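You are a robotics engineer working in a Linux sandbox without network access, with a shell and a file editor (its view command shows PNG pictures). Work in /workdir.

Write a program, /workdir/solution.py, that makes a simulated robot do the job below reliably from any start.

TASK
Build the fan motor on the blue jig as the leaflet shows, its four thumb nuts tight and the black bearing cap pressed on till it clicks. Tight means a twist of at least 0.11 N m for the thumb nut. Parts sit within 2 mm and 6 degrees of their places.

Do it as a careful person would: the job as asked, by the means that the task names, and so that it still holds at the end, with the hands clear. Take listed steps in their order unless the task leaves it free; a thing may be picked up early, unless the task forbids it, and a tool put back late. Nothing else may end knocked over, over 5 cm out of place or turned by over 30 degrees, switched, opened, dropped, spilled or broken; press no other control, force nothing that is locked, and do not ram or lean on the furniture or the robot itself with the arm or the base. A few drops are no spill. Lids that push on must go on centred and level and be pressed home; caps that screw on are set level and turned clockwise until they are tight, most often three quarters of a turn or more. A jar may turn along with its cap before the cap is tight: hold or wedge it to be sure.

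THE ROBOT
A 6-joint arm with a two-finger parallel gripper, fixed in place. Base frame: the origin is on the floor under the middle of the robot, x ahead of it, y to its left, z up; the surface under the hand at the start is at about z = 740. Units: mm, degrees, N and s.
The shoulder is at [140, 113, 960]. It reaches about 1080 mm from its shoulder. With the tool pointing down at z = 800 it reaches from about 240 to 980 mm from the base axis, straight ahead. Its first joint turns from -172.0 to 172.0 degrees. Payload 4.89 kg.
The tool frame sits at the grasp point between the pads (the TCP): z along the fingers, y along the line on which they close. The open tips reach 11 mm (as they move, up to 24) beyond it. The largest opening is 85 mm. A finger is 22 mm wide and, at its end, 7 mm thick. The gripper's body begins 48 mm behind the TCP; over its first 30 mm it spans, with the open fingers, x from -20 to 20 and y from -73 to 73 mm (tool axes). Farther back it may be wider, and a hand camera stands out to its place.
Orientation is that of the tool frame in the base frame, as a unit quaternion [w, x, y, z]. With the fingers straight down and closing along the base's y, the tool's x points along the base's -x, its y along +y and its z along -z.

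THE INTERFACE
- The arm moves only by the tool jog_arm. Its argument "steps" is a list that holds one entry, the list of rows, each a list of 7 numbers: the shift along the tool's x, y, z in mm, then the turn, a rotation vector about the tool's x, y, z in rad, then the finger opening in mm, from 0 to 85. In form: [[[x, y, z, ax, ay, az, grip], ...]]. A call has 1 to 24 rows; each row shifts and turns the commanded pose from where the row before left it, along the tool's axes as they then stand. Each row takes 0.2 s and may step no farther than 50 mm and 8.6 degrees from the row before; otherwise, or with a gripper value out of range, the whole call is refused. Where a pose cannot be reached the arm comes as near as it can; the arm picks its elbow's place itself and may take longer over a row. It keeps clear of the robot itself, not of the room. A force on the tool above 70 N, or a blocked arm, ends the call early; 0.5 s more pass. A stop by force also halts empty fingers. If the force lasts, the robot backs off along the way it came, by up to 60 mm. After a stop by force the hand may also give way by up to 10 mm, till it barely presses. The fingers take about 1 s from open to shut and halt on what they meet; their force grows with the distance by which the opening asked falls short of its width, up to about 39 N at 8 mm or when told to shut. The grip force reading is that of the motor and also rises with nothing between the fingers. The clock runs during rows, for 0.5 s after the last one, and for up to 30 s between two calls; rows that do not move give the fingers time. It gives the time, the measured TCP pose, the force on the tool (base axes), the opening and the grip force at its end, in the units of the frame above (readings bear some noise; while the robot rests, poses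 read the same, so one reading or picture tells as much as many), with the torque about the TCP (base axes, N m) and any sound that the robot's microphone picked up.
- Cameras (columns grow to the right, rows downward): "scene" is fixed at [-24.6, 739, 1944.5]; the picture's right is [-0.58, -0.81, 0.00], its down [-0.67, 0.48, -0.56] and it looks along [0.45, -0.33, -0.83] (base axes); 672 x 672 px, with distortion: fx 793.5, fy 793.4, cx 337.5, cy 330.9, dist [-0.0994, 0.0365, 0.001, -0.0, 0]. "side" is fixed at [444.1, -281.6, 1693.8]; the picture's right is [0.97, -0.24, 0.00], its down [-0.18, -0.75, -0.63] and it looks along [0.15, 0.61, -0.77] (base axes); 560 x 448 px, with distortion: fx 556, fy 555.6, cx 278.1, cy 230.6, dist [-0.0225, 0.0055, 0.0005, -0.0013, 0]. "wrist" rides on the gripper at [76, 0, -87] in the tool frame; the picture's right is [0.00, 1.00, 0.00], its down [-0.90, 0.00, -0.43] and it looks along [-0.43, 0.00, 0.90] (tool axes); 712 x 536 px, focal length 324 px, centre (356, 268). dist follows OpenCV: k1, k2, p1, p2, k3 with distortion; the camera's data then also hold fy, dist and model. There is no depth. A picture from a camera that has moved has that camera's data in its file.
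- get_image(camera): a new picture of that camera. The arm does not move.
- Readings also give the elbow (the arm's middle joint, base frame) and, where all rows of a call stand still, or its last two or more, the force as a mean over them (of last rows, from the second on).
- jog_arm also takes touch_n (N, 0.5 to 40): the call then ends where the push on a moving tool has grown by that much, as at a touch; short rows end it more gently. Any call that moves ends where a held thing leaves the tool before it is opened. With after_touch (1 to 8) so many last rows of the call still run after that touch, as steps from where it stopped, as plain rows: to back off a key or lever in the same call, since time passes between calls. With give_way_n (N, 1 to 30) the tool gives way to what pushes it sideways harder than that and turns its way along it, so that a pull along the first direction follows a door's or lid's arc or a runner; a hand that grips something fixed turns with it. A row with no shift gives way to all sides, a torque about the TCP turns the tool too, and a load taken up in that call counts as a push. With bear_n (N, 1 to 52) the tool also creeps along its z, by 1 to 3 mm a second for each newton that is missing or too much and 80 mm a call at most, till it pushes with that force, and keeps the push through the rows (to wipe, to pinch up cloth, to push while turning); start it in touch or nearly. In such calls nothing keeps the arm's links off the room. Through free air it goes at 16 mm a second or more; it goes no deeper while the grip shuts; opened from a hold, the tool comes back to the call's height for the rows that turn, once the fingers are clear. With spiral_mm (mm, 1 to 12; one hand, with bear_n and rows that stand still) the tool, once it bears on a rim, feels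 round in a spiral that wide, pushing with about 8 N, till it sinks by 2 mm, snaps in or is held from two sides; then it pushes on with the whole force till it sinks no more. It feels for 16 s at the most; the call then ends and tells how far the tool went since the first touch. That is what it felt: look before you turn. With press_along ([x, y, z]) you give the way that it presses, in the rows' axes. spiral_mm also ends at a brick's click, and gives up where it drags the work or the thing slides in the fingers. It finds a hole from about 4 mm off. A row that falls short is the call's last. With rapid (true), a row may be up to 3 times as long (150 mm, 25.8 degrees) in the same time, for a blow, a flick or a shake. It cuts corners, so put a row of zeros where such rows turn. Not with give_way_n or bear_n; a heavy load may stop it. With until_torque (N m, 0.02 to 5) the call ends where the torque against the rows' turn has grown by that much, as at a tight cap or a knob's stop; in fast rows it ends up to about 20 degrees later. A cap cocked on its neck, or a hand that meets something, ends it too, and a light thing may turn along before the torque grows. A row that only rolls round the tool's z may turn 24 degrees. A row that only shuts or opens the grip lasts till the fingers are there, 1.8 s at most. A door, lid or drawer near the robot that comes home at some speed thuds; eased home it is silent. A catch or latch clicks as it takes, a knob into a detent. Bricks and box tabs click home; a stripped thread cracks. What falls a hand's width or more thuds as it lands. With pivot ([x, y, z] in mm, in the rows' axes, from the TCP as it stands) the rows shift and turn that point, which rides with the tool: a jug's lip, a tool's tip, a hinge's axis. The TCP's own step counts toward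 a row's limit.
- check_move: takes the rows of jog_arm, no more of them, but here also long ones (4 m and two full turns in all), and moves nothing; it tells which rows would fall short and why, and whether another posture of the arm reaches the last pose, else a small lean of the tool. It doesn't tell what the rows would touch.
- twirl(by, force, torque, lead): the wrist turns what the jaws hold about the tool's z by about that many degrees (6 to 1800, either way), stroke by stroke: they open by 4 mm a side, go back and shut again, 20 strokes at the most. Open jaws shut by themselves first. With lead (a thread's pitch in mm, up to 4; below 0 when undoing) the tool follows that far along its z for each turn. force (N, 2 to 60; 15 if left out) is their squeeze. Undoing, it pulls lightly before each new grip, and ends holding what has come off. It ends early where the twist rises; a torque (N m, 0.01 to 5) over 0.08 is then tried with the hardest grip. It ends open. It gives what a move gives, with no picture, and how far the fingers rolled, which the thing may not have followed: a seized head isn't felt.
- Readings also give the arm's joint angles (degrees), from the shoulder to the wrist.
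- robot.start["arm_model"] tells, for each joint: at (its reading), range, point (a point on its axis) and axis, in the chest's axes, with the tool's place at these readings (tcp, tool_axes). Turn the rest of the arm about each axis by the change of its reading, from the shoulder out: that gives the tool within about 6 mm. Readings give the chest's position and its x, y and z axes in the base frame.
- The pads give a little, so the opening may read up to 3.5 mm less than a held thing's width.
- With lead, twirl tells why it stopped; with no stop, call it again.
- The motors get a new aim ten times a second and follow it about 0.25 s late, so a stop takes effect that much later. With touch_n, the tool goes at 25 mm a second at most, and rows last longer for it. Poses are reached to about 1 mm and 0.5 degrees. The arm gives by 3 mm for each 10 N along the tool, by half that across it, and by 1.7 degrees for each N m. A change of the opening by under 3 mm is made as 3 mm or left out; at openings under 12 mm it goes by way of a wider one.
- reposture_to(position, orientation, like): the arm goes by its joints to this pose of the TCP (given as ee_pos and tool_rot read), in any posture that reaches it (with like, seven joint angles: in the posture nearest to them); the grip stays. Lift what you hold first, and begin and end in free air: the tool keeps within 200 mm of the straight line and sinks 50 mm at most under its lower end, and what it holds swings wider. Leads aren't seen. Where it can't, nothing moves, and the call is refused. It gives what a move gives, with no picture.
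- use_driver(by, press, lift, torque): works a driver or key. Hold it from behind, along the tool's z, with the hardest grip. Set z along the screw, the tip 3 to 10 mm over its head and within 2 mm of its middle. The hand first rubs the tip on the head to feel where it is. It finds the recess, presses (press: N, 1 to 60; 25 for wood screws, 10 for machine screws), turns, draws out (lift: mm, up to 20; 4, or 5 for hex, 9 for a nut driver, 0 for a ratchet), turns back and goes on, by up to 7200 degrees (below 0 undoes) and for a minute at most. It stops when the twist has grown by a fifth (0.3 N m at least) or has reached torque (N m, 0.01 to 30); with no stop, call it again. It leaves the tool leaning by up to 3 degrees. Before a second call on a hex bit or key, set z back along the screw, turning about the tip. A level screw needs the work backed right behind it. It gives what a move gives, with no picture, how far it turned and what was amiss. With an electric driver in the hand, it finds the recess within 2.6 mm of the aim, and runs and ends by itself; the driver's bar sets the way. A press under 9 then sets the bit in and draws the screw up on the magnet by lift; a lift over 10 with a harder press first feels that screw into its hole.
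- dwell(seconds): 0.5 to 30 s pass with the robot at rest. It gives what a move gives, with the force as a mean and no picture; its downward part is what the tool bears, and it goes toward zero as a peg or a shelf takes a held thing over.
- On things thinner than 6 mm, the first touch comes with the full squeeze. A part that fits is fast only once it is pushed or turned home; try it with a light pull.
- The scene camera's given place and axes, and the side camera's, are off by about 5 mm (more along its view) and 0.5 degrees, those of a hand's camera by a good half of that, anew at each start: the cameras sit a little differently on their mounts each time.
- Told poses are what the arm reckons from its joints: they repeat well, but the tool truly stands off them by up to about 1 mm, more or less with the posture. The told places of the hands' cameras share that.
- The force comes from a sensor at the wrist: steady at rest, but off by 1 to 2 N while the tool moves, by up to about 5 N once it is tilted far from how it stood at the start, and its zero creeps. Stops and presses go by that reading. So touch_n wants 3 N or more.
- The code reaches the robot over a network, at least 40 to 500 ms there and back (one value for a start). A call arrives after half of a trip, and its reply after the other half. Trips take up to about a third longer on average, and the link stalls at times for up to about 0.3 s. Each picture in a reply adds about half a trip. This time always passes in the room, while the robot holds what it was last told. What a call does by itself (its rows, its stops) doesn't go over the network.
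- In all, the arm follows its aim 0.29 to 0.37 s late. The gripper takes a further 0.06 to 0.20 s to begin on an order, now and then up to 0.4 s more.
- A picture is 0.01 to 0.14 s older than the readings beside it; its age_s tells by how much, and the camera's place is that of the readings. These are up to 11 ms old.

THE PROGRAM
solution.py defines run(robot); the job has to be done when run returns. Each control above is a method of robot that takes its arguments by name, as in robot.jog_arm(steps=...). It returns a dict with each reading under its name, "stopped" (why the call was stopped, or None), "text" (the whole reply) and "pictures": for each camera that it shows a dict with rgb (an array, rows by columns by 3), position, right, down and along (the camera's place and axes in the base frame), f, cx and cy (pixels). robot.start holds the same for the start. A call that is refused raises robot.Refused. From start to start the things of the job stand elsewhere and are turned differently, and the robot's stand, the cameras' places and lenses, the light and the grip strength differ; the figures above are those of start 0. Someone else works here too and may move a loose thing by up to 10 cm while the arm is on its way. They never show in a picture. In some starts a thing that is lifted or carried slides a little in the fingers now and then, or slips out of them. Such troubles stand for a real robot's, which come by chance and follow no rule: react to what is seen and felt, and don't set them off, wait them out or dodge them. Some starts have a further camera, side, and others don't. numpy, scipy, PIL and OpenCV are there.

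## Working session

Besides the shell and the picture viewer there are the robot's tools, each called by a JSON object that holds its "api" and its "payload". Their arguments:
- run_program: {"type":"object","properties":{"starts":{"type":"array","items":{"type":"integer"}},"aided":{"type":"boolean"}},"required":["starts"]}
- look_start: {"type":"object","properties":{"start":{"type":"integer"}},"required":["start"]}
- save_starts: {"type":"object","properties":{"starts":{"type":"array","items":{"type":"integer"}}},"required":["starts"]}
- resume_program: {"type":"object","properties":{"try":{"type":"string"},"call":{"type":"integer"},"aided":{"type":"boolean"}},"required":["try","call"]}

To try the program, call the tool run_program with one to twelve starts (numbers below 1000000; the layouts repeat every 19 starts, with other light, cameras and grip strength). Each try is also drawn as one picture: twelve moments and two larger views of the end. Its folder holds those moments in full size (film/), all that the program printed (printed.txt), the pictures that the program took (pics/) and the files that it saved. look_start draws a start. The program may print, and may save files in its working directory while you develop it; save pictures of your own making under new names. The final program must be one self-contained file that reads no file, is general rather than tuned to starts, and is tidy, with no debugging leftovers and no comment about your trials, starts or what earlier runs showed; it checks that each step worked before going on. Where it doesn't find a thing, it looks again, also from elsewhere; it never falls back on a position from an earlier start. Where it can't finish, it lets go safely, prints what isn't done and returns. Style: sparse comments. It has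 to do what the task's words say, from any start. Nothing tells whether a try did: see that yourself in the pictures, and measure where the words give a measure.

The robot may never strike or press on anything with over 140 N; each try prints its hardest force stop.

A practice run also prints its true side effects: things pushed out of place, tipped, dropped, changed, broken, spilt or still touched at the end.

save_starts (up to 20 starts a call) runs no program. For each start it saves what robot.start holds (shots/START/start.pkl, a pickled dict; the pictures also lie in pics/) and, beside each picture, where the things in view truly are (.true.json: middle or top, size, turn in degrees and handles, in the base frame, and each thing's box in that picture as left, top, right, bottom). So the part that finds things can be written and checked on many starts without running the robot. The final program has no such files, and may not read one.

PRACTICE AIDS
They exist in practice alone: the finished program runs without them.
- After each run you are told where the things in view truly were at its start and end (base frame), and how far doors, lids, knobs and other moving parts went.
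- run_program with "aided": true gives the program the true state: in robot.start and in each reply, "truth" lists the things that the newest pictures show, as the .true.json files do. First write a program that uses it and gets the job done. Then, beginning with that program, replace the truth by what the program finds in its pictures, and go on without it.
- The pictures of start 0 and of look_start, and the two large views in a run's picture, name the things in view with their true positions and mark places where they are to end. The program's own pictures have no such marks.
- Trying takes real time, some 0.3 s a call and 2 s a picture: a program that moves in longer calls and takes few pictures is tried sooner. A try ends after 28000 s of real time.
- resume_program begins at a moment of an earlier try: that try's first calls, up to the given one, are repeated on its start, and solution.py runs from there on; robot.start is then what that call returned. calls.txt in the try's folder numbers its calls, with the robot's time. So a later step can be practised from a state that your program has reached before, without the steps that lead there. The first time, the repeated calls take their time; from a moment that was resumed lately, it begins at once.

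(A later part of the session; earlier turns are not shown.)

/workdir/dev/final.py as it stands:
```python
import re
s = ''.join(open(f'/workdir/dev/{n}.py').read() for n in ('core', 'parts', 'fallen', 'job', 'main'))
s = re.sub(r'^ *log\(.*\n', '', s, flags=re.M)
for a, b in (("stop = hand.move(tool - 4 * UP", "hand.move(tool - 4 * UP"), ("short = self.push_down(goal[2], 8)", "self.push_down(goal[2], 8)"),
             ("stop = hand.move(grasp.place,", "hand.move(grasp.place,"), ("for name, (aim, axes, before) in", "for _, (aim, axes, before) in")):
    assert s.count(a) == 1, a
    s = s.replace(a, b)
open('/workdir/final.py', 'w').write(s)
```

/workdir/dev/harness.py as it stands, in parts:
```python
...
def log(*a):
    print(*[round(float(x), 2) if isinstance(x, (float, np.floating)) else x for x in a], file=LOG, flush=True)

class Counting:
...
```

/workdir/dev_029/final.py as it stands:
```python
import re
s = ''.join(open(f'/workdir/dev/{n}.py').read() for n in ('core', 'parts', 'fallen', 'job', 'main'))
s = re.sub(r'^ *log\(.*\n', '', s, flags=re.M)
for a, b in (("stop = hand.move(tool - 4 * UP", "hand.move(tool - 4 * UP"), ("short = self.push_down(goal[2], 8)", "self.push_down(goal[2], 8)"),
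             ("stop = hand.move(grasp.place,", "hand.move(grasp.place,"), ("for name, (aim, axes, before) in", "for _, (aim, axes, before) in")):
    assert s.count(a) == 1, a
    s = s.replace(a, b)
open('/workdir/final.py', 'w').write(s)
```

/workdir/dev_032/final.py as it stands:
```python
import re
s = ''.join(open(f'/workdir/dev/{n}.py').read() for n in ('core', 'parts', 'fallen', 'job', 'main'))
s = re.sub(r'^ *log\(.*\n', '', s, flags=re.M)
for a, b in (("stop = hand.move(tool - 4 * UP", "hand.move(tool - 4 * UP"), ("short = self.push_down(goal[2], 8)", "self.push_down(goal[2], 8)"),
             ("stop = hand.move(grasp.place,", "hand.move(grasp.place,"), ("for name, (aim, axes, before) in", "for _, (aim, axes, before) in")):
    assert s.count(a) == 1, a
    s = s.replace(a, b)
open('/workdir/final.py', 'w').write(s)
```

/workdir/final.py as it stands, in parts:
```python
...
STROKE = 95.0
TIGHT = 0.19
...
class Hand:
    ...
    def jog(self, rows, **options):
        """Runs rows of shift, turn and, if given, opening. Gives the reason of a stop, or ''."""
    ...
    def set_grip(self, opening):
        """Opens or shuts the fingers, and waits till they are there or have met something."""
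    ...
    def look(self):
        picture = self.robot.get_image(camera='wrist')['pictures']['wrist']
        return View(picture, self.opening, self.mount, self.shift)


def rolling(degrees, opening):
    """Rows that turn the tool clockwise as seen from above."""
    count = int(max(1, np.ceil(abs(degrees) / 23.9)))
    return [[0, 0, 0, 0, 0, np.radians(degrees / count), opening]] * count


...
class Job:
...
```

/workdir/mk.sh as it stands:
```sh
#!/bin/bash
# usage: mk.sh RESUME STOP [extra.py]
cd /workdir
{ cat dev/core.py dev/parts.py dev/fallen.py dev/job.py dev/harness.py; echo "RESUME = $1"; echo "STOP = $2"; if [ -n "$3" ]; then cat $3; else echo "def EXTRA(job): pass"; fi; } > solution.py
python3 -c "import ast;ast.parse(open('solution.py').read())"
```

{"api": "run_program", "payload": {"starts": [400,401,402,403,404,405,406,407,408,409,410,411], "aided": false}}

```text
start 400: the program ran to its end; ended at 835 s after 448 calls; force stops 0; side effects: none; picture: runs/040_start400/film.png
truly, at the start (base frame, mm): motor jig middle [720.0, 265.0, 752.0], turned -90.0 degrees; rear end shield middle [630.0, 461.0, 776.0], turned -93.0 degrees; wound stator middle [738.0, 456.0, 762.0], turned -93.0 degrees; rotor middle [756.0, 20.0, 798.0], turned -90.0 degrees; spacer sleeve middle [756.0, 82.0, 749.0], turned -90.0 degrees; front end shield middle [743.0, 552.0, 754.0], turned -93.0 degrees; felt oil ring middle [614.0, 582.0, 750.0], turned -93.0 degrees; bronze bush middle [690.0, 82.0, 753.0], turned -90.0 degrees; felt oil ring middle [656.0, 532.0, 750.0], turned -93.0 degrees; bronze bush middle [690.0, 20.0, 753.0], turned -90.0 degrees; bearing cap middle [756.0, -42.0, 754.0], turned -90.0 degrees; thumb nut middle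 [624.0, 82.0, 751.0], turned -90.0 degrees; thumb nut middle [624.0, 20.0, 751.0], turned -90.0 degrees; thumb nut middle [624.0, -42.0, 751.0], turned -90.0 degrees; thumb nut middle [690.0, -42.0, 751.0], turned -90.0 degrees
truly, at the end (base frame, mm): motor jig middle [720.0, 265.0, 752.0], turned -90.0 degrees; rear end shield middle [720.0, 265.0, 790.0], turned -90.0 degrees; wound stator middle [720.0, 265.0, 790.0], turned -90.0 degrees; rotor middle [721.0, 265.0, 815.0], turned -91.0 degrees; spacer sleeve middle [721.0, 265.0, 806.0], turned -85.0 degrees; front end shield middle [720.0, 265.0, 810.0], turned -90.0 degrees; felt oil ring middle [721.0, 265.0, 821.0], turned -93.0 degrees; bronze bush middle [721.0, 265.0, 770.0], turned -97.0 degrees; felt oil ring middle [721.0, 265.0, 767.0], turned -97.0 degrees; bronze bush middle [720.0, 265.0, 824.0], turned -91.0 degrees; bearing cap middle [720.0, 265.0, 826.0], turned -91.0 degrees; thumb nut middle [743.0, 242.0, 822.0], turned -126.0 degrees; thumb nut middle [697.0, 288.0, 822.0], turned 171.0 degrees; thumb nut middle [697.0, 242.0, 822.0], turned -44.0 degrees; thumb nut middle [743.0, 288.0, 822.0], turned -43.0 degrees; motor leaflet middle [1020.0, 281.0, 873.0], turned -86.0 degrees
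The motor is built, with its four nuts tight and its cap clicked home.

start 401: the program ran to its end; ended at 836 s after 435 calls; force stops 0; side effects: none; picture: runs/040_start401/film.png
truly, at the start (base frame, mm): motor jig middle [670.0, 265.0, 752.0], turned -90.0 degrees; rear end shield middle [585.0, 451.0, 776.0], turned -84.0 degrees; wound stator middle [693.0, 462.0, 762.0], turned -84.0 degrees; rotor middle [706.0, 20.0, 798.0], turned -90.0 degrees; spacer sleeve middle [706.0, 82.0, 749.0], turned -90.0 degrees; front end shield middle [683.0, 558.0, 754.0], turned -84.0 degrees; felt oil ring middle [551.0, 568.0, 750.0], turned -84.0 degrees; bronze bush middle [640.0, 82.0, 753.0], turned -90.0 degrees; felt oil ring middle [600.0, 525.0, 750.0], turned -84.0 degrees; bronze bush middle [640.0, 20.0, 753.0], turned -90.0 degrees; bearing cap middle [706.0, -42.0, 754.0], turned -90.0 degrees; thumb nut middle [574.0, 82.0, 751.0], turned -90.0 degrees; thumb nut middle [574.0, 20.0, 751.0], turned -90.0 degrees; thumb nut middle [574.0, -42.0, 751.0], turned -90.0 degrees; thumb nut middle [640.0, -42.0, 751.0], turned -90.0 degrees; rotor tray middle [640.0, 20.0, 751.0], turned -90.0 degrees
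truly, at the end (base frame, mm): motor jig middle [670.0, 265.0, 752.0], turned -90.0 degrees; rear end shield middle [670.0, 265.0, 790.0], turned -90.0 degrees; wound stator middle [670.0, 265.0, 790.0], turned -90.0 degrees; rotor middle [670.0, 265.0, 815.0], turned -86.0 degrees; spacer sleeve middle [669.0, 264.0, 806.0], turned -86.0 degrees; front end shield middle [670.0, 266.0, 810.0], turned -90.0 degrees; felt oil ring middle [669.0, 265.0, 821.0], turned -92.0 degrees; bronze bush middle [669.0, 265.0, 770.0], turned -90.0 degrees; felt oil ring middle [669.0, 265.0, 767.0], turned -90.0 degrees; bronze bush middle [670.0, 265.0, 824.0], turned -90.0 degrees; bearing cap middle [670.0, 266.0, 826.0], turned -91.0 degrees; thumb nut middle [693.0, 242.0, 822.0], turned -127.0 degrees; thumb nut middle [647.0, 288.0, 822.0], turned -127.0 degrees; thumb nut middle [647.0, 242.0, 822.0], turned -42.0 degrees; thumb nut middle [693.0, 288.0, 822.0], turned -41.0 degrees; motor leaflet middle [982.0, 244.0, 873.0], turned -91.0 degrees
The motor is built, with its four nuts tight and its cap clicked home.

start 402: the program ran to its end; ended at 750 s after 426 calls; force stops 0; side effects: none; picture: runs/040_start402/film.png
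truly, at the start (base frame, mm): motor jig middle [670.0, 215.0, 752.0], turned -90.0 degrees; rear end shield middle [579.0, 426.0, 776.0], turned -95.0 degrees; wound stator middle [686.0, 417.0, 762.0], turned -95.0 degrees; rotor middle [706.0, -30.0, 798.0], turned -90.0 degrees; spacer sleeve middle [706.0, 32.0, 749.0], turned -90.0 degrees; front end shield middle [694.0, 513.0, 754.0], turned -95.0 degrees; felt oil ring middle [566.0, 547.0, 750.0], turned -95.0 degrees; bronze bush middle [640.0, 32.0, 753.0], turned -90.0 degrees; felt oil ring middle [606.0, 496.0, 750.0], turned -95.0 degrees; bronze bush middle [640.0, -30.0, 753.0], turned -90.0 degrees; bearing cap middle [706.0, -92.0, 754.0], turned -90.0 degrees; thumb nut middle [574.0, 32.0, 751.0], turned -90.0 degrees; thumb nut middle [574.0, -30.0, 751.0], turned -90.0 degrees; thumb nut middle [574.0, -92.0, 751.0], turned -90.0 degrees; thumb nut middle [640.0, -92.0, 751.0], turned -90.0 degrees; motor casting tray middle [636.0, 469.0, 746.0], turned -95.0 degrees
truly, at the end (base frame, mm): motor jig middle [670.0, 215.0, 752.0], turned -90.0 degrees; rear end shield middle [670.0, 215.0, 790.0], turned -91.0 degrees; wound stator middle [669.0, 215.0, 790.0], turned -91.0 degrees; rotor middle [670.0, 215.0, 815.0], turned -91.0 degrees; spacer sleeve middle [669.0, 215.0, 806.0], turned -91.0 degrees; front end shield middle [669.0, 215.0, 810.0], turned -91.0 degrees; felt oil ring middle [670.0, 215.0, 821.0], turned -97.0 degrees; bronze bush middle [670.0, 215.0, 770.0], turned -90.0 degrees; felt oil ring middle [670.0, 215.0, 767.0], turned -95.0 degrees; bronze bush middle [670.0, 215.0, 824.0], turned -91.0 degrees; bearing cap middle [669.0, 215.0, 826.0], turned -91.0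 degrees; thumb nut middle [693.0, 192.0, 822.0], turned -137.0 degrees; thumb nut middle [647.0, 238.0, 822.0], turned -124.0 degrees; thumb nut middle [647.0, 192.0, 822.0], turned -43.0 degrees; thumb nut middle [693.0, 238.0, 822.0], turned -50.0 degrees; motor leaflet middle [976.0, 235.0, 873.0], turned -95.0 degrees
The motor is built, with its four nuts tight and its cap clicked home.

start 403: the program ran to its end; ended at 741 s after 442 calls; force stops 0; side effects: none; picture: runs/040_start403/film.png
truly, at the start (base frame, mm): motor jig middle [820.0, 315.0, 752.0], turned -90.0 degrees; rear end shield middle [712.0, 512.0, 776.0], turned -102.0 degrees; wound stator middle [817.0, 488.0, 762.0], turned -102.0 degrees; rotor middle [856.0, 70.0, 798.0], turned -90.0 degrees; spacer sleeve middle [856.0, 132.0, 749.0], turned -90.0 degrees; front end shield middle [838.0, 582.0, 754.0], turned -102.0 degrees; felt oil ring middle [716.0, 634.0, 750.0], turned -102.0 degrees; bronze bush middle [790.0, 132.0, 753.0], turned -90.0 degrees; felt oil ring middle [749.0, 577.0, 750.0], turned -102.0 degrees; bronze bush middle [790.0, 70.0, 753.0], turned -90.0 degrees; bearing cap middle [856.0, 8.0, 754.0], turned -90.0 degrees; thumb nut middle [724.0, 132.0, 751.0], turned -90.0 degrees; thumb nut middle [724.0, 70.0, 751.0], turned -90.0 degrees; thumb nut middle [724.0, 8.0, 751.0], turned -90.0 degrees; thumb nut middle [790.0, 8.0, 751.0], turned -90.0 degrees; motor casting tray middle [775.0, 547.0, 746.0], turned -102.0 degrees
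truly, at the end (base frame, mm): motor jig middle [820.0, 315.0, 752.0], turned -90.0 degrees; rear end shield middle [820.0, 315.0, 790.0], turned -91.0 degrees; wound stator middle [820.0, 315.0, 790.0], turned -91.0 degrees; rotor middle [820.0, 315.0, 815.0], turned -91.0 degrees; spacer sleeve middle [820.0, 315.0, 806.0], turned -90.0 degrees; front end shield middle [820.0, 315.0, 810.0], turned -91.0 degrees; felt oil ring middle [820.0, 315.0, 821.0], turned -106.0 degrees; bronze bush middle [820.0, 315.0, 770.0], turned -91.0 degrees; felt oil ring middle [820.0, 315.0, 767.0], turned -105.0 degrees; bronze bush middle [820.0, 315.0, 824.0], turned -91.0 degrees; bearing cap middle [820.0, 315.0, 826.0], turned -91.0 degrees; thumb nut middle [797.0, 338.0, 822.0], turned -125.0 degrees; thumb nut middle [843.0, 292.0, 822.0], turned -127.0 degrees; thumb nut middle [797.0, 292.0, 822.0], turned -41.0 degrees; thumb nut middle [843.0, 338.0, 822.0], turned -56.0 degrees; motor casting tray middle [775.0, 547.0, 746.0], turned -102.0 degrees
The motor is built, with its four nuts tight and its cap clicked home.

start 404: the program ran to its end; ended at 813 s after 459 calls; force stops 0; side effects: none; picture: runs/040_start404/film.png
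truly, at the start (base frame, mm): motor jig middle [820.0, 315.0, 752.0], turned -90.0 degrees; rear end shield middle [730.0, 513.0, 776.0], turned -86.0 degrees; wound stator middle [837.0, 519.0, 762.0], turned -86.0 degrees; rotor middle [856.0, 70.0, 798.0], turned -90.0 degrees; spacer sleeve middle [856.0, 132.0, 749.0], turned -90.0 degrees; front end shield middle [831.0, 615.0, 754.0], turned -86.0 degrees; felt oil ring middle [700.0, 631.0, 750.0], turned -86.0 degrees; bronze bush middle [790.0, 132.0, 753.0], turned -90.0 degrees; felt oil ring middle [747.0, 586.0, 750.0], turned -86.0 degrees; bronze bush middle [790.0, 70.0, 753.0], turned -90.0 degrees; bearing cap middle [856.0, 8.0, 754.0], turned -90.0 degrees; thumb nut middle [724.0, 132.0, 751.0], turned -90.0 degrees; thumb nut middle [724.0, 70.0, 751.0], turned -90.0 degrees; thumb nut middle [724.0, 8.0, 751.0], turned -90.0 degrees; thumb nut middle [790.0, 8.0, 751.0], turned -90.0 degrees
truly, at the end (base frame, mm): motor jig middle [820.0, 315.0, 752.0], turned -90.0 degrees; rear end shield middle [820.0, 315.0, 790.0], turned -91.0 degrees; wound stator middle [820.0, 315.0, 790.0], turned -91.0 degrees; rotor middle [820.0, 315.0, 815.0], turned -91.0 degrees; spacer sleeve middle [820.0, 315.0, 806.0], turned -91.0 degrees; front end shield middle [820.0, 315.0, 810.0], turned -91.0 degrees; felt oil ring middle [820.0, 315.0, 821.0], turned -84.0 degrees; bronze bush middle [820.0, 315.0, 770.0], turned -91.0 degrees; felt oil ring middle [820.0, 315.0, 767.0], turned -88.0 degrees; bronze bush middle [821.0, 314.0, 824.0], turned -91.0 degrees; bearing cap middle [820.0, 315.0, 826.0], turned -91.0 degrees; thumb nut middle [843.0, 292.0, 822.0], turned -123.0 degrees; thumb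 nut middle [797.0, 338.0, 822.0], turned -126.0 degrees; thumb nut middle [797.0, 292.0, 822.0], turned -45.0 degrees; thumb nut middle [843.0, 338.0, 822.0], turned -39.0 degrees; motor leaflet middle [1098.0, 284.0, 873.0], turned -102.0 degrees
The motor is built, with its four nuts tight and its cap clicked home.

start 405: the program ran to its end; ended at 736 s after 425 calls; force stops 0; side effects: none; picture: runs/040_start405/film.png
truly, at the start (base frame, mm): motor jig middle [720.0, 215.0, 752.0], turned -90.0 degrees; rear end shield middle [632.0, 410.0, 776.0], turned -93.0 degrees; wound stator middle [739.0, 404.0, 762.0], turned -93.0 degrees; rotor middle [756.0, -49.0, 798.0], turned -89.0 degrees; spacer sleeve middle [755.0, 13.0, 749.0], turned -89.0 degrees; front end shield middle [745.0, 500.0, 754.0], turned -93.0 degrees; felt oil ring middle [617.0, 531.0, 750.0], turned -93.0 degrees; bronze bush middle [689.0, 12.0, 753.0], turned -89.0 degrees; felt oil ring middle [658.0, 481.0, 750.0], turned -93.0 degrees; bronze bush middle [690.0, -50.0, 753.0], turned -89.0 degrees; bearing cap middle [757.0, -111.0, 754.0], turned -89.0 degrees; thumb nut middle [623.0, 11.0, 751.0], turned -89.0 degrees; thumb nut middle [624.0, -51.0, 751.0], turned -89.0 degrees; thumb nut middle [625.0, -113.0, 751.0], turned -89.0 degrees; thumb nut middle [691.0, -112.0, 751.0], turned -89.0 degrees; motor casting tray middle [688.0, 455.0, 746.0], turned -93.0 degrees
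truly, at the end (base frame, mm): motor jig middle [720.0, 215.0, 752.0], turned -90.0 degrees; rear end shield middle [720.0, 215.0, 790.0], turned -91.0 degrees; wound stator middle [719.0, 215.0, 790.0], turned -91.0 degrees; rotor middle [720.0, 215.0, 815.0], turned -90.0 degrees; spacer sleeve middle [720.0, 215.0, 806.0], turned -90.0 degrees; front end shield middle [720.0, 215.0, 810.0], turned -91.0 degrees; felt oil ring middle [720.0, 216.0, 767.0], turned -90.0 degrees; bronze bush middle [721.0, 216.0, 770.0], turned -90.0 degrees; felt oil ring middle [720.0, 215.0, 821.0], turned -93.0 degrees; bronze bush middle [720.0, 215.0, 824.0], turned -90.0 degrees; bearing cap middle [720.0, 215.0, 826.0], turned -90.0 degrees; thumb nut middle [743.0, 192.0, 822.0], turned -118.0 degrees; thumb nut middle [697.0, 238.0, 822.0], turned -132.0 degrees; thumb nut middle [697.0, 192.0, 822.0], turned -42.0 degrees; thumb nut middle [743.0, 238.0, 822.0], turned -62.0 degrees; motor leaflet middle [1032.0, 244.0, 873.0], turned -89.0 degrees
The motor is built, with its four nuts tight and its cap clicked home.

start 406: the program ran to its end; ended at 779 s after 444 calls; force stops 0; side effects: none; picture: runs/040_start406/film.png
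truly, at the start (base frame, mm): motor jig middle [820.0, 215.0, 752.0], turned -90.0 degrees; rear end shield middle [739.0, 406.0, 776.0], turned -82.0 degrees; wound stator middle [846.0, 421.0, 762.0], turned -82.0 degrees; rotor middle [856.0, -30.0, 798.0], turned -90.0 degrees; spacer sleeve middle [856.0, 32.0, 749.0], turned -90.0 degrees; front end shield middle [833.0, 516.0, 754.0], turned -82.0 degrees; felt oil ring middle [701.0, 522.0, 750.0], turned -82.0 degrees; bronze bush middle [790.0, 32.0, 753.0], turned -90.0 degrees; felt oil ring middle [751.0, 481.0, 750.0], turned -82.0 degrees; bronze bush middle [790.0, -30.0, 753.0], turned -90.0 degrees; bearing cap middle [856.0, -92.0, 754.0], turned -90.0 degrees; thumb nut middle [724.0, 32.0, 751.0], turned -90.0 degrees; thumb nut middle [724.0, -30.0, 751.0], turned -90.0 degrees; thumb nut middle [724.0, -92.0, 751.0], turned -90.0 degrees; thumb nut middle [790.0, -92.0, 751.0], turned -90.0 degrees
truly, at the end (base frame, mm): motor jig middle [820.0, 215.0, 752.0], turned -90.0 degrees; rear end shield middle [820.0, 215.0, 790.0], turned -91.0 degrees; wound stator middle [819.0, 215.0, 790.0], turned -91.0 degrees; rotor middle [820.0, 215.0, 815.0], turned -91.0 degrees; spacer sleeve middle [820.0, 215.0, 806.0], turned -16.0 degrees; front end shield middle [820.0, 214.0, 810.0], turned -91.0 degrees; felt oil ring middle [820.0, 215.0, 821.0], turned -81.0 degrees; bronze bush middle [820.0, 215.0, 824.0], turned -101.0 degrees; felt oil ring middle [820.0, 215.0, 767.0], turned -82.0 degrees; bronze bush middle [820.0, 215.0, 770.0], turned -91.0 degrees; bearing cap middle [820.0, 214.0, 826.0], turned -91.0 degrees; thumb nut middle [843.0, 192.0, 822.0], turned -117.0 degrees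; thumb nut middle [797.0, 238.0, 822.0], turned -128.0 degrees; thumb nut middle [797.0, 192.0, 822.0], turned -58.0 degrees; thumb nut middle [843.0, 238.0, 822.0], turned -99.0 degrees; motor leaflet middle [1094.0, 244.0, 873.0], turned -88.0 degrees
The motor is built, with its four nuts tight and its cap clicked home.

start 407: the program ran to its end; ended at 831 s after 432 calls; force stops 0; side effects: none; picture: runs/040_start407/film.png
truly, at the start (base frame, mm): motor jig middle [820.0, 265.0, 752.0], turned -90.0 degrees; rear end shield middle [726.0, 462.0, 776.0], turned -95.0 degrees; wound stator middle [833.0, 452.0, 762.0], turned -95.0 degrees; rotor middle [856.0, 20.0, 798.0], turned -90.0 degrees; spacer sleeve middle [856.0, 82.0, 749.0], turned -90.0 degrees; front end shield middle [842.0, 547.0, 754.0], turned -95.0 degrees; felt oil ring middle [715.0, 583.0, 750.0], turned -95.0 degrees; bronze bush middle [790.0, 82.0, 753.0], turned -90.0 degrees; felt oil ring middle [754.0, 531.0, 750.0], turned -95.0 degrees; bronze bush middle [790.0, 20.0, 753.0], turned -90.0 degrees; bearing cap middle [856.0, -42.0, 754.0], turned -90.0 degrees; thumb nut middle [724.0, 82.0, 751.0], turned -90.0 degrees; thumb nut middle [724.0, 20.0, 751.0], turned -90.0 degrees; thumb nut middle [724.0, -42.0, 751.0], turned -90.0 degrees; thumb nut middle [790.0, -42.0, 751.0], turned -90.0 degrees; rotor tray middle [790.0, 20.0, 751.0], turned -90.0 degrees
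truly, at the end (base frame, mm): motor jig middle [820.0, 265.0, 752.0], turned -90.0 degrees; rear end shield middle [820.0, 265.0, 790.0], turned -91.0 degrees; wound stator middle [820.0, 266.0, 790.0], turned -91.0 degrees; rotor middle [820.0, 266.0, 815.0], turned -91.0 degrees; spacer sleeve middle [820.0, 266.0, 806.0], turned -115.0 degrees; front end shield middle [820.0, 266.0, 810.0], turned -91.0 degrees; felt oil ring middle [820.0, 266.0, 821.0], turned -107.0 degrees; bronze bush middle [820.0, 266.0, 770.0], turned -91.0 degrees; felt oil ring middle [820.0, 265.0, 767.0], turned -97.0 degrees; bronze bush middle [820.0, 266.0, 824.0], turned -68.0 degrees; bearing cap middle [820.0, 266.0, 826.0], turned -93.0 degrees; thumb nut middle [797.0, 288.0, 822.0], turned -127.0 degrees; thumb nut middle [843.0, 242.0, 822.0], turned -132.0 degrees; thumb nut middle [797.0, 242.0, 822.0], turned -38.0 degrees; thumb nut middle [843.0, 288.0, 822.0], turned -36.0 degrees; motor leaflet middle [1128.0, 290.0, 873.0], turned -97.0 degrees
The motor is built, with its four nuts tight and its cap clicked home.

start 408: the program ran to its end; ended at 965 s after 438 calls; force stops 0; side effects: none; picture: runs/040_start408/film.png
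truly, at the start (base frame, mm): motor jig middle [770.0, 165.0, 752.0], turned -90.0 degrees; rear end shield middle [688.0, 348.0, 776.0], turned -88.0 degrees; wound stator middle [796.0, 352.0, 762.0], turned -88.0 degrees; rotor middle [806.0, -80.0, 798.0], turned -90.0 degrees; spacer sleeve middle [806.0, -18.0, 749.0], turned -90.0 degrees; front end shield middle [793.0, 448.0, 754.0], turned -88.0 degrees; felt oil ring middle [662.0, 467.0, 750.0], turned -88.0 degrees; bronze bush middle [740.0, -18.0, 753.0], turned -90.0 degrees; felt oil ring middle [708.0, 421.0, 750.0], turned -88.0 degrees; bronze bush middle [740.0, -80.0, 753.0], turned -90.0 degrees; bearing cap middle [806.0, -142.0, 754.0], turned -90.0 degrees; thumb nut middle [674.0, -18.0, 751.0], turned -90.0 degrees; thumb nut middle [674.0, -80.0, 751.0], turned -90.0 degrees; thumb nut middle [674.0, -142.0, 751.0], turned -90.0 degrees; thumb nut middle [740.0, -142.0, 751.0], turned -90.0 degrees
truly, at the end (base frame, mm): motor jig middle [770.0, 165.0, 752.0], turned -90.0 degrees; rear end shield middle [770.0, 165.0, 790.0], turned -91.0 degrees; wound stator middle [770.0, 165.0, 790.0], turned -91.0 degrees; rotor middle [770.0, 164.0, 815.0], turned -91.0 degrees; spacer sleeve middle [770.0, 164.0, 806.0], turned -116.0 degrees; front end shield middle [770.0, 165.0, 810.0], turned -91.0 degrees; felt oil ring middle [770.0, 164.0, 767.0], turned -92.0 degrees; bronze bush middle [770.0, 164.0, 770.0], turned -92.0 degrees; felt oil ring middle [770.0, 164.0, 821.0], turned -91.0 degrees; bronze bush middle [770.0, 164.0, 824.0], turned -90.0 degrees; bearing cap middle [770.0, 165.0, 826.0], turned -91.0 degrees; thumb nut middle [793.0, 142.0, 822.0], turned -122.0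 degrees; thumb nut middle [747.0, 188.0, 822.0], turned -107.0 degrees; thumb nut middle [747.0, 142.0, 822.0], turned -37.0 degrees; thumb nut middle [793.0, 188.0, 822.0], turned -36.0 degrees; motor leaflet middle [1040.0, 138.0, 873.0], turned -96.0 degrees
The motor is built, with its four nuts tight and its cap clicked home.

start 409: the program ran to its end; ended at 816 s after 440 calls; force stops 0; side effects: none; picture: runs/040_start409/film.png
truly, at the start (base frame, mm): motor jig middle [670.0, 315.0, 752.0], turned -90.0 degrees; rear end shield middle [591.0, 514.0, 776.0], turned -84.0 degrees; wound stator middle [699.0, 526.0, 762.0], turned -84.0 degrees; rotor middle [706.0, 70.0, 798.0], turned -90.0 degrees; spacer sleeve middle [706.0, 132.0, 749.0], turned -90.0 degrees; front end shield middle [689.0, 621.0, 754.0], turned -84.0 degrees; felt oil ring middle [557.0, 631.0, 750.0], turned -84.0 degrees; bronze bush middle [640.0, 132.0, 753.0], turned -90.0 degrees; felt oil ring middle [606.0, 588.0, 750.0], turned -84.0 degrees; bronze bush middle [640.0, 70.0, 753.0], turned -90.0 degrees; bearing cap middle [706.0, 8.0, 754.0], turned -90.0 degrees; thumb nut middle [574.0, 132.0, 751.0], turned -90.0 degrees; thumb nut middle [574.0, 70.0, 751.0], turned -90.0 degrees; thumb nut middle [574.0, 8.0, 751.0], turned -90.0 degrees; thumb nut middle [640.0, 8.0, 751.0], turned -90.0 degrees; rotor tray middle [640.0, 70.0, 751.0], turned -90.0 degrees
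truly, at the end (base frame, mm): motor jig middle [670.0, 315.0, 752.0], turned -90.0 degrees; rear end shield middle [670.0, 315.0, 790.0], turned -91.0 degrees; wound stator middle [670.0, 315.0, 790.0], turned -90.0 degrees; rotor middle [671.0, 315.0, 815.0], turned -91.0 degrees; spacer sleeve middle [670.0, 315.0, 806.0], turned -91.0 degrees; front end shield middle [670.0, 315.0, 810.0], turned -91.0 degrees; felt oil ring middle [670.0, 315.0, 767.0], turned -96.0 degrees; bronze bush middle [671.0, 315.0, 770.0], turned -66.0 degrees; felt oil ring middle [670.0, 315.0, 821.0], turned -85.0 degrees; bronze bush middle [671.0, 315.0, 824.0], turned -91.0 degrees; bearing cap middle [670.0, 315.0, 826.0], turned -91.0 degrees; thumb nut middle [693.0, 292.0, 822.0], turned -130.0 degrees; thumb nut middle [647.0, 338.0, 822.0], turned -127.0 degrees; thumb nut middle [647.0, 292.0, 822.0], turned -43.0 degrees; thumb nut middle [693.0, 338.0, 822.0], turned -42.0 degrees; motor leaflet middle [981.0, 308.0, 873.0], turned -87.0 degrees
The motor is built, with its four nuts tight and its cap clicked home.

start 410: the program ran to its end; ended at 935 s after 421 calls; force stops 0; side effects: none; picture: runs/040_start410/film.png
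truly, at the start (base frame, mm): motor jig middle [670.0, 215.0, 752.0], turned -90.0 degrees; rear end shield middle [568.0, 433.0, 776.0], turned -90.0 degrees; wound stator middle [676.0, 433.0, 762.0], turned -90.0 degrees; rotor middle [706.0, -30.0, 798.0], turned -90.0 degrees; spacer sleeve middle [706.0, 32.0, 749.0], turned -90.0 degrees; front end shield middle [676.0, 529.0, 754.0], turned -90.0 degrees; felt oil ring middle [546.0, 553.0, 750.0], turned -90.0 degrees; bronze bush middle [640.0, 32.0, 753.0], turned -90.0 degrees; felt oil ring middle [590.0, 505.0, 750.0], turned -90.0 degrees; bronze bush middle [640.0, -30.0, 753.0], turned -90.0 degrees; bearing cap middle [706.0, -92.0, 754.0], turned -90.0 degrees; thumb nut middle [574.0, 32.0, 751.0], turned -90.0 degrees; thumb nut middle [574.0, -30.0, 751.0], turned -90.0 degrees; thumb nut middle [574.0, -92.0, 751.0], turned -90.0 degrees; thumb nut middle [640.0, -92.0, 751.0], turned -90.0 degrees; motor casting tray middle [622.0, 481.0, 746.0], turned -90.0 degrees
truly, at the end (base frame, mm): motor jig middle [670.0, 215.0, 752.0], turned -90.0 degrees; rear end shield middle [670.0, 215.0, 790.0], turned -91.0 degrees; wound stator middle [670.0, 215.0, 790.0], turned -91.0 degrees; rotor middle [671.0, 215.0, 815.0], turned -91.0 degrees; spacer sleeve middle [671.0, 215.0, 806.0], turned -91.0 degrees; front end shield middle [671.0, 215.0, 810.0], turned -91.0 degrees; felt oil ring middle [671.0, 215.0, 821.0], turned -91.0 degrees; bronze bush middle [671.0, 215.0, 770.0], turned -96.0 degrees; felt oil ring middle [671.0, 215.0, 767.0], turned -96.0 degrees; bronze bush middle [670.0, 216.0, 824.0], turned -91.0 degrees; bearing cap middle [671.0, 215.0, 826.0], turned -91.0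 degrees; thumb nut middle [693.0, 192.0, 822.0], turned -125.0 degrees; thumb nut middle [647.0, 238.0, 822.0], turned -153.0 degrees; thumb nut middle [647.0, 192.0, 822.0], turned -129.0 degrees; thumb nut middle [693.0, 238.0, 822.0], turned -47.0 degrees; motor leaflet middle [971.0, 213.0, 873.0], turned -103.0 degrees
The motor is built, with its four nuts tight and its cap clicked home.

start 411: the program ran to its end; ended at 709 s after 381 calls; force stops 0; side effects: none; picture: runs/040_start411/film.png
truly, at the start (base frame, mm): motor jig middle [670.0, 265.0, 752.0], turned -90.0 degrees; rear end shield middle [569.0, 481.0, 776.0], turned -92.0 degrees; wound stator middle [677.0, 478.0, 762.0], turned -92.0 degrees; rotor middle [706.0, 20.0, 798.0], turned -90.0 degrees; spacer sleeve middle [706.0, 82.0, 749.0], turned -90.0 degrees; front end shield middle [680.0, 574.0, 754.0], turned -92.0 degrees; felt oil ring middle [551.0, 601.0, 750.0], turned -92.0 degrees; bronze bush middle [640.0, 82.0, 753.0], turned -90.0 degrees; felt oil ring middle [593.0, 552.0, 750.0], turned -92.0 degrees; bronze bush middle [640.0, 20.0, 753.0], turned -90.0 degrees; bearing cap middle [706.0, -42.0, 754.0], turned -90.0 degrees; thumb nut middle [574.0, 82.0, 751.0], turned -90.0 degrees; thumb nut middle [574.0, 20.0, 751.0], turned -90.0 degrees; thumb nut middle [574.0, -42.0, 751.0], turned -90.0 degrees; thumb nut middle [640.0, -42.0, 751.0], turned -90.0 degrees; rotor tray middle [640.0, 20.0, 751.0], turned -90.0 degrees
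truly, at the end (base frame, mm): motor jig middle [670.0, 265.0, 752.0], turned -90.0 degrees; rear end shield middle [670.0, 265.0, 790.0], turned -91.0 degrees; wound stator middle [670.0, 265.0, 790.0], turned -91.0 degrees; rotor middle [669.0, 264.0, 815.0], turned -90.0 degrees; spacer sleeve middle [669.0, 264.0, 806.0], turned -90.0 degrees; front end shield middle [670.0, 265.0, 810.0], turned -91.0 degrees; felt oil ring middle [551.0, 601.0, 750.0], turned -92.0 degrees; bronze bush middle [643.0, 54.0, 753.0], turned -92.0 degrees; felt oil ring middle [669.0, 265.0, 767.0], turned -92.0 degrees; bronze bush middle [669.0, 264.0, 770.0], turned -143.0 degrees; bearing cap middle [706.0, -42.0, 754.0], turned -90.0 degrees; thumb nut middle [693.0, 242.0, 822.0], turned -132.0 degrees; thumb nut middle [647.0, 288.0, 822.0], turned -131.0 degrees; thumb nut middle [574.0, -42.0, 751.0], turned -90.0 degrees; thumb nut middle [693.0, 288.0, 822.0], turned -63.0 degrees; motor leaflet middle [942.0, 257.0, 873.0], turned -97.0 degrees
Stopped: the thumb nut is stuck without being fast. Not fitted: thumb nut, thumb nut, felt oil ring, bronze bush, bearing cap
```

View /workdir/runs/040_start411/film.png

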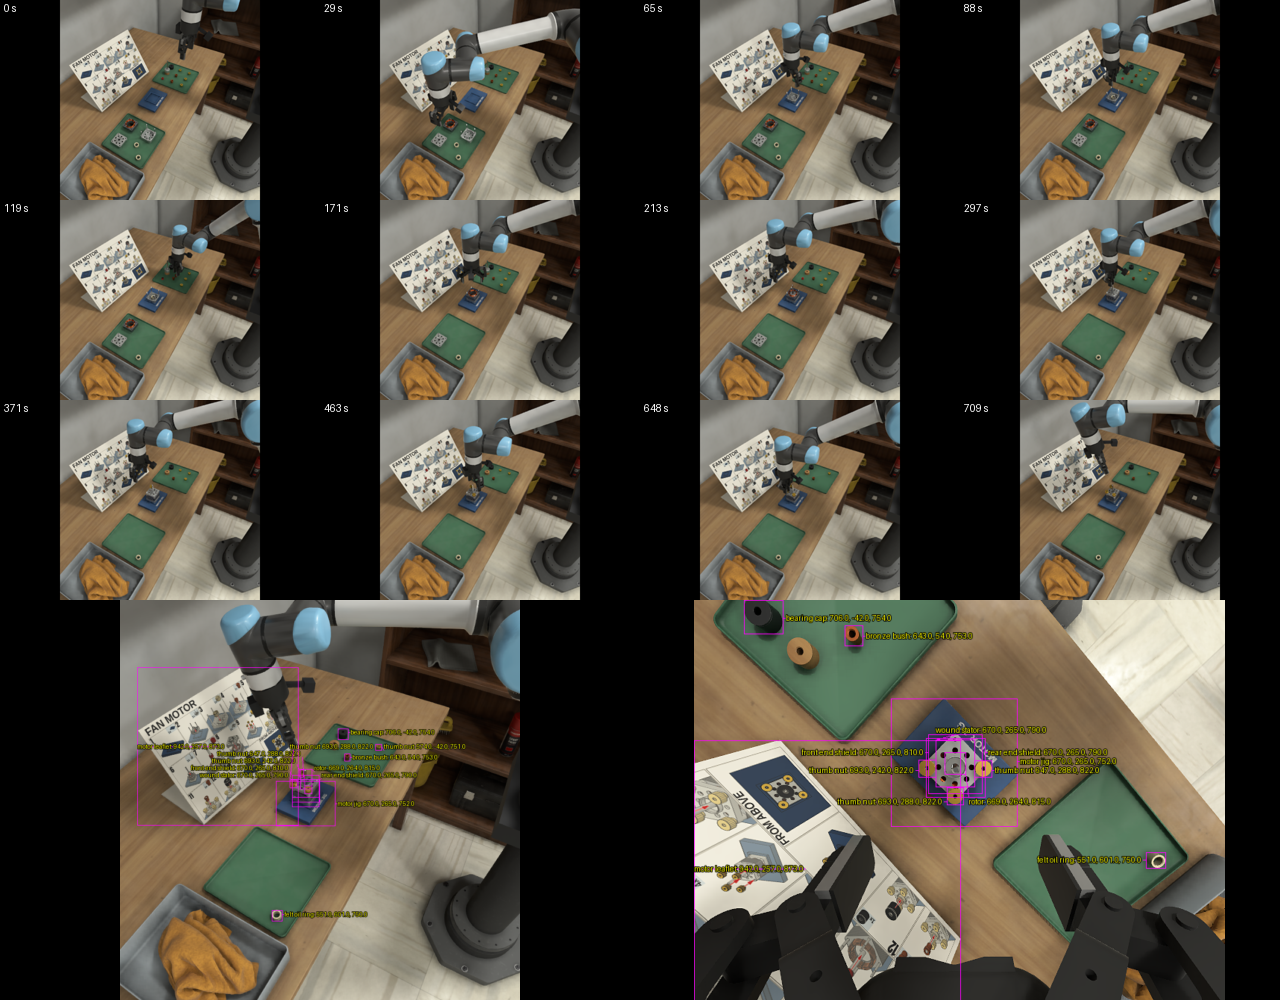

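```bash
cd /workdir && ls runs/040_start411 && ls runs/040_start411/pics | tail -30 && head -3 runs/040_start411/calls.txt | cut -c1-400 && tail -75 runs/040_start411/calls.txt | cut -c1-230
```

```text
calls.txt
film
film.png
pics
printed.txt
solution.py
318_wrist.json
318_wrist.png
321_wrist.json
321_wrist.png
323_wrist.json
323_wrist.png
325_wrist.json
325_wrist.png
328_wrist.json
328_wrist.png
330_wrist.json
330_wrist.png
332_wrist.json
332_wrist.png
334_wrist.json
334_wrist.png
337_wrist.json
337_wrist.png
412_wrist.json
412_wrist.png
414_wrist.json
414_wrist.png
416_wrist.json
416_wrist.png
419_wrist.json
419_wrist.png
421_wrist.json
421_wrist.png
425_wrist.json
425_wrist.png
1 2.6 s jog_arm
2 2.7 s get_image
3 4.4 s jog_arm
307 539.3 s jog_arm
308 543.3 s jog_arm
309 544.2 s jog_arm
310 545.2 s jog_arm
311 546.2 s jog_arm
312 547.1 s jog_arm
313 548.1 s jog_arm
314 549.1 s jog_arm
315 550.0 s jog_arm
316 551.0 s jog_arm
317 552.8 s jog_arm
318 555.4 s jog_arm
319 556.4 s jog_arm
320 557.3 s jog_arm
321 558.3 s jog_arm
322 559.2 s jog_arm
323 560.2 s jog_arm
324 561.2 s jog_arm
325 562.1 s jog_arm
326 563.1 s jog_arm
327 564.1 s jog_arm
328 565.0 s jog_arm
329 566.0 s jog_arm
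330 567.1 s jog_arm
331 569.9 s jog_arm
332 570.9 s jog_arm
333 571.8 s jog_arm
334 572.8 s jog_arm
335 573.8 s jog_arm
336 574.7 s jog_arm
337 575.7 s jog_arm
338 576.6 s jog_arm
339 577.6 s jog_arm
340 578.7 s jog_arm
341 579.6 s jog_arm
342 581.5 s jog_arm
343 584.0 s jog_arm
344 585.0 s jog_arm
345 586.2 s jog_arm
346 587.1 s jog_arm
347 592.1 s jog_arm
348 598.5 s jog_arm
349 604.9 s jog_arm
350 611.3 s jog_arm
351 617.7 s jog_arm
352 624.0 s jog_arm
353 630.4 s jog_arm
354 636.8 s jog_arm
355 642.3 s jog_arm
356 647.9 s jog_arm
357 653.5 s jog_arm
358 659.0 s jog_arm
359 664.6 s jog_arm
360 670.1 s jog_arm
361 671.3 s jog_arm
362 672.5 s jog_arm
363 674.8 s jog_arm
364 675.0 s get_image
365 677.2 s jog_arm
366 677.3 s get_image
367 680.5 s jog_arm
368 680.6 s get_image
369 683.1 s jog_arm
370 683.1 s get_image
371 687.0 s jog_arm
372 687.1 s get_image
373 698.6 s jog_arm
374 700.3 s jog_arm
375 701.9 s jog_arm
376 702.0 s get_image
377 703.2 s jog_arm
378 704.5 s jog_arm
379 705.9 s jog_arm
380 707.7 s jog_arm
381 709.0 s jog_arm
```

```bash
cd /workdir && sed -n 205,308p runs/040_start411/calls.txt | tr '\n' ';' | sed 's/jog_arm/j/g; s/get_image/I/g; s/ s / /g'; echo; cat dev/harness.py | head -120; grep -n "def tighten" -A42 dev/job.py
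```

```text
205 290.5 j;206 290.6 I;207 292.4 j;208 292.6 I;209 295.2 j;210 295.3 I;211 296.6 j;212 298.1 j;213 298.1 I;214 299.8 j;215 301.0 j;216 301.9 j;217 307.6 j;218 313.2 j;219 318.7 j;220 324.3 j;221 329.9 j;222 335.5 j;223 341.1 j;224 346.6 j;225 352.2 j;226 358.0 j;227 359.0 j;228 360.3 j;229 361.5 j;230 363.1 j;231 363.2 I;232 365.7 j;233 365.8 I;234 368.2 j;235 368.3 I;236 370.9 j;237 370.9 I;238 373.1 j;239 373.1 I;240 376.9 j;241 378.2 j;242 378.3 I;243 379.8 j;244 379.9 I;245 382.1 j;246 382.2 I;247 385.1 j;248 385.1 I;249 386.4 j;250 387.3 j;251 388.8 j;252 388.9 I;253 390.6 j;254 392.4 j;255 393.4 j;256 398.9 j;257 404.5 j;258 410.1 j;259 415.7 j;260 421.3 j;261 426.9 j;262 432.4 j;263 438.0 j;264 444.3 j;265 446.8 j;266 447.8 j;267 450.3 j;268 451.3 j;269 452.2 j;270 453.2 j;271 454.1 j;272 455.3 j;273 456.5 j;274 458.3 j;275 458.4 I;276 460.8 j;277 461.0 I;278 463.4 j;279 463.5 I;280 466.1 j;281 466.2 I;282 468.6 j;283 468.6 I;284 472.8 j;285 474.1 j;286 474.2 I;287 475.6 j;288 475.7 I;289 478.4 j;290 478.5 I;291 482.5 j;292 482.6 I;293 483.9 j;294 485.4 j;295 485.4 I;296 487.1 j;297 488.3 j;298 489.2 j;299 494.8 j;300 500.3 j;301 505.9 j;302 511.5 j;303 517.0 j;304 522.6 j;305 528.2 j;306 533.7 j;307 539.3 j;308 543.3 j;


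import pickle, os, traceback
np.set_printoptions(precision=2, suppress=True, linewidth=250)
LOG = open('log.txt', 'w')
def log(*a):
    print(*[round(float(x), 2) if isinstance(x, (float, np.floating)) else x for x in a], file=LOG, flush=True)

class Counting:
    def __init__(self, robot, n=0):
        self._r = robot; self.n = n; self.start = robot.start; self.Refused = robot.Refused; self.truth = robot.start.get('truth'); self.pics = 0
    def __getattr__(self, k):
        f = getattr(self._r, k)
        def g(**kw):
            r = f(**kw); self.n += 1
            if r.get('truth') is not None: self.truth = r['truth']
            with open('calls.log', 'a') as o:
                s = {a: (np.array(b).round(2).tolist() if a == 'steps' else b) for a, b in kw.items()}
                o.write(f"#{self.n} {k} {s}\n   " + r['text'].replace('\n', ' | ') + '\n')
            if 'heard' in r['text']: log('  HEARD', self.n, re.findall('heard: (.*)', r['text']))
            if k == 'get_image':
                pickle.dump((r['pictures'], JOB.hand.opening, JOB.hand.mount, JOB.hand.shift, r.get('truth')), open(f'v{self.n:03d}.pkl', 'wb'))
                LOG.write(f'<{self.n}>')
            return r
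        return g

def truth_of(self, part, near=None):
    c = [t for t in self.robot.truth or [] if t['name'] == part.name]
    if not c: return ''
    near = self.hand.position if near is None else near
    t = min(c, key=lambda t: np.linalg.norm(np.subtract(t['centre'], near[:3])))
    return f"[true {t['centre'][:2]} foot {t['foot_top_z'][0] - self.jig[2]:.1f} yaw {t['yaw']} tilt {t['tilt']}]"
Job.truth_of = truth_of

class Pick(pickle.Pickler):
    def persistent_id(self, o): return o.name if isinstance(o, Part) else None
class Unpick(pickle.Unpickler):
    def persistent_load(self, n): return [p for p in PARTS if p.name == n][0]

def run(robot):
    global JOB
    robot = Counting(robot)
    job = JOB = Job(robot)
    def save(i):
        with open(f'state{i}.pkl', 'wb') as f:
            Pick(f).dump((robot.n, {k: v for k, v in job.__dict__.items() if k not in ('robot', 'hand')}, {k: v for k, v in job.hand.__dict__.items() if k != 'robot'}))
        log(f'--- step {i} call {robot.n} t {job.hand.reading["t"]}')
    try:
        if RESUME:
            robot.n, js, hs = Unpick(open(f'/workdir/runs/{RESUME[0]}/state{RESUME[1]}.pkl', 'rb')).load()
            job.__dict__.update(js); job.hand.__dict__.update(hs)
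            if len(RESUME) > 2:
                job.hand.reading = robot.start; job.hand.resync(); job.hand.grip = 85
                exec(RESUME[2], globals(), dict(job=job, step=STEPS[job.done]))
        else:
            job.find_jig(); job.find_trays()
        while True:
            save(job.done)
            if job.done in (len(STEPS), STOP): break
            job.install(STEPS[job.done]); job.done += 1
        EXTRA(job)
        job.withdraw()
        print('OK', job.done)
    except Exception as e:
        log(traceback.format_exc()); print('FAIL', job.done, repr(e))
        job.hand.look()
        for c in robot.start['pictures'] if not RESUME else ['scene']: robot.get_image(camera=c)
        job.withdraw()
540:    def tighten(self, step, square):
541-        """Runs the nut down in strokes that keep the finger links clear of the shaft, then tightens it by feel."""
542-        hand = self.hand
543-        station = at(self.place_of(step), self.jig[2] + 65 + tip_reach(NUT.width))
544-        hand.jog(rolling(STROKE, 0))
545-        for _ in range(20):
546-            hand.set_grip(25)
547-            hand.move(station, axes=attitude(hand.yaw))
548-            for _ in range(14):
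549-                back = rolling(hand.yaw - square - STROKE / 2, 25)
550-                stop = hand.jog(back + rolling(STROKE, 0) + (rolling(-STROKE, 25) + rolling(STROKE, 0)) * 2,
551-                                until_torque=0.1)
552-                log('   strokes', hand.position - station, hand.yaw - square, hand.opening, stop[:50])
553-                if stop or not self.grips():
554-                    break
555-            if 'torque' in stop and self.twist_tight(square):
556-                return True
557-            if not stop:
558-                return False
559-        return False
560-
561-    def twist_tight(self, square):
562-        hand = self.hand
563-        for _ in range(30):
564-            if hand.yaw < square - STROKE / 2 + 5 or not self.grips():
565-                hand.set_grip(25)
566-                hand.jog(rolling(hand.yaw - square - STROKE / 2, 25) + [[0] * 7])
567-            twist = hand.reading['wrist_torque'][2]
568-            hand.jog(rolling(np.clip((TIGHT + 0.03 - twist) * 100, 4, 12), 0))
569-            log('   twist', hand.yaw - square, hand.reading['wrist_torque'][2], hand.opening, hand.heard)
570-            if hand.reading['wrist_torque'][2] >= TIGHT:
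571-                return True
572-        return False
573-
574-    def press_cap(self):
575-        hand = self.hand
576-        for force in (18, 30, 40):
577-            hand.rise(-14, stride=2, touch_n=force)
578-            log('   pressed', hand.position[2] - self.over(self.motor, 57, 0)[0][2], hand.force, hand.heard)
579-            if re.search('snap|click', hand.heard):
580-                return True
581-        return False
582-
```

```bash
cd /workdir && cp -r dev dev_040 && cp final.py final_040.py && cat > dev/exp1.py <<'EOF'
def run(robot):
    global JOB
    robot = Counting(robot)
    job = JOB = Job(robot)
    hand = job.hand
    hand.grip = 0
    square = hand.yaw + STROKE / 2
    log('start', hand.position, hand.yaw, hand.opening, hand.force, hand.reading['wrist_torque'], hand.reading['grasp_force'])
    for _ in range(4):
        back = rolling(hand.yaw - square - STROKE / 2, 25)
        stop = hand.jog(back + rolling(STROKE, 0) + (rolling(-STROKE, 25) + rolling(STROKE, 0)) * 2, until_torque=0.1)
        log('   strokes', hand.position, hand.yaw - square, hand.opening, hand.force, hand.reading['wrist_torque'], hand.reading['grasp_force'], stop[:80])
        if stop: break
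    for _ in range(14):
        if hand.yaw < square - STROKE / 2 + 5:
            hand.set_grip(25)
            hand.jog(rolling(hand.yaw - square - STROKE / 2, 25) + [[0] * 7])
            log('  regrip', hand.reading['wrist_torque'], hand.opening, hand.reading['grasp_force'])
        twist = hand.reading['wrist_torque'][2]
        hand.jog(rolling(np.clip((TIGHT + 0.03 - twist) * 100, 4, 12), 0))
        log('   twist', hand.yaw - square, hand.reading['wrist_torque'], hand.force, hand.opening, hand.reading['grasp_force'], hand.heard)
        if hand.reading['wrist_torque'][2] >= TIGHT: break
    hand.look()
    hand.set_grip(25)
    log('open', hand.reading['wrist_torque'], hand.force)
    hand.look()
EOF
./mk.sh None 99 dev/exp1.py && echo ok
```

```text
ok
```

{"api": "resume_program", "payload": {"try": "040_start411", "call": 306}}

```text
start 411: the program ran to its end; ended at 547 s after 6 calls; force stops 0; side effects: none; picture: runs/041_start411/film.png
truly, at the start (base frame, mm): motor jig middle [670.0, 265.0, 752.0], turned -90.0 degrees; rear end shield middle [569.0, 481.0, 776.0], turned -92.0 degrees; wound stator middle [677.0, 478.0, 762.0], turned -92.0 degrees; rotor middle [706.0, 20.0, 798.0], turned -90.0 degrees; spacer sleeve middle [706.0, 82.0, 749.0], turned -90.0 degrees; front end shield middle [680.0, 574.0, 754.0], turned -92.0 degrees; felt oil ring middle [551.0, 601.0, 750.0], turned -92.0 degrees; bronze bush middle [640.0, 82.0, 753.0], turned -90.0 degrees; felt oil ring middle [593.0, 552.0, 750.0], turned -92.0 degrees; bronze bush middle [640.0, 20.0, 753.0], turned -90.0 degrees; bearing cap middle [706.0, -42.0, 754.0], turned -90.0 degrees; thumb nut middle [574.0, 82.0, 751.0], turned -90.0 degrees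; thumb nut middle [574.0, 20.0, 751.0], turned -90.0 degrees; thumb nut middle [574.0, -42.0, 751.0], turned -90.0 degrees; thumb nut middle [640.0, -42.0, 751.0], turned -90.0 degrees; rotor tray middle [640.0, 20.0, 751.0], turned -90.0 degrees
truly, at the end (base frame, mm): motor jig middle [670.0, 265.0, 752.0], turned -90.0 degrees; rear end shield middle [670.0, 265.0, 790.0], turned -91.0 degrees; wound stator middle [670.0, 264.0, 790.0], turned -91.0 degrees; rotor middle [669.0, 264.0, 815.0], turned -90.0 degrees; spacer sleeve middle [669.0, 264.0, 806.0], turned -90.0 degrees; front end shield middle [670.0, 264.0, 810.0], turned -91.0 degrees; felt oil ring middle [551.0, 601.0, 750.0], turned -92.0 degrees; bronze bush middle [643.0, 54.0, 753.0], turned -92.0 degrees; felt oil ring middle [669.0, 265.0, 767.0], turned -92.0 degrees; bronze bush middle [669.0, 264.0, 770.0], turned -143.0 degrees; bearing cap middle [706.0, -42.0, 754.0], turned -90.0 degrees; thumb nut middle [693.0, 242.0, 822.0], turned -132.0 degrees; thumb nut middle [647.0, 288.0, 822.0], turned -132.0 degrees; thumb nut middle [574.0, -42.0, 751.0], turned -90.0 degrees; thumb nut middle [693.0, 288.0, 822.0], turned -48.0 degrees; motor leaflet middle [942.0, 257.0, 873.0], turned -97.0 degrees
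```

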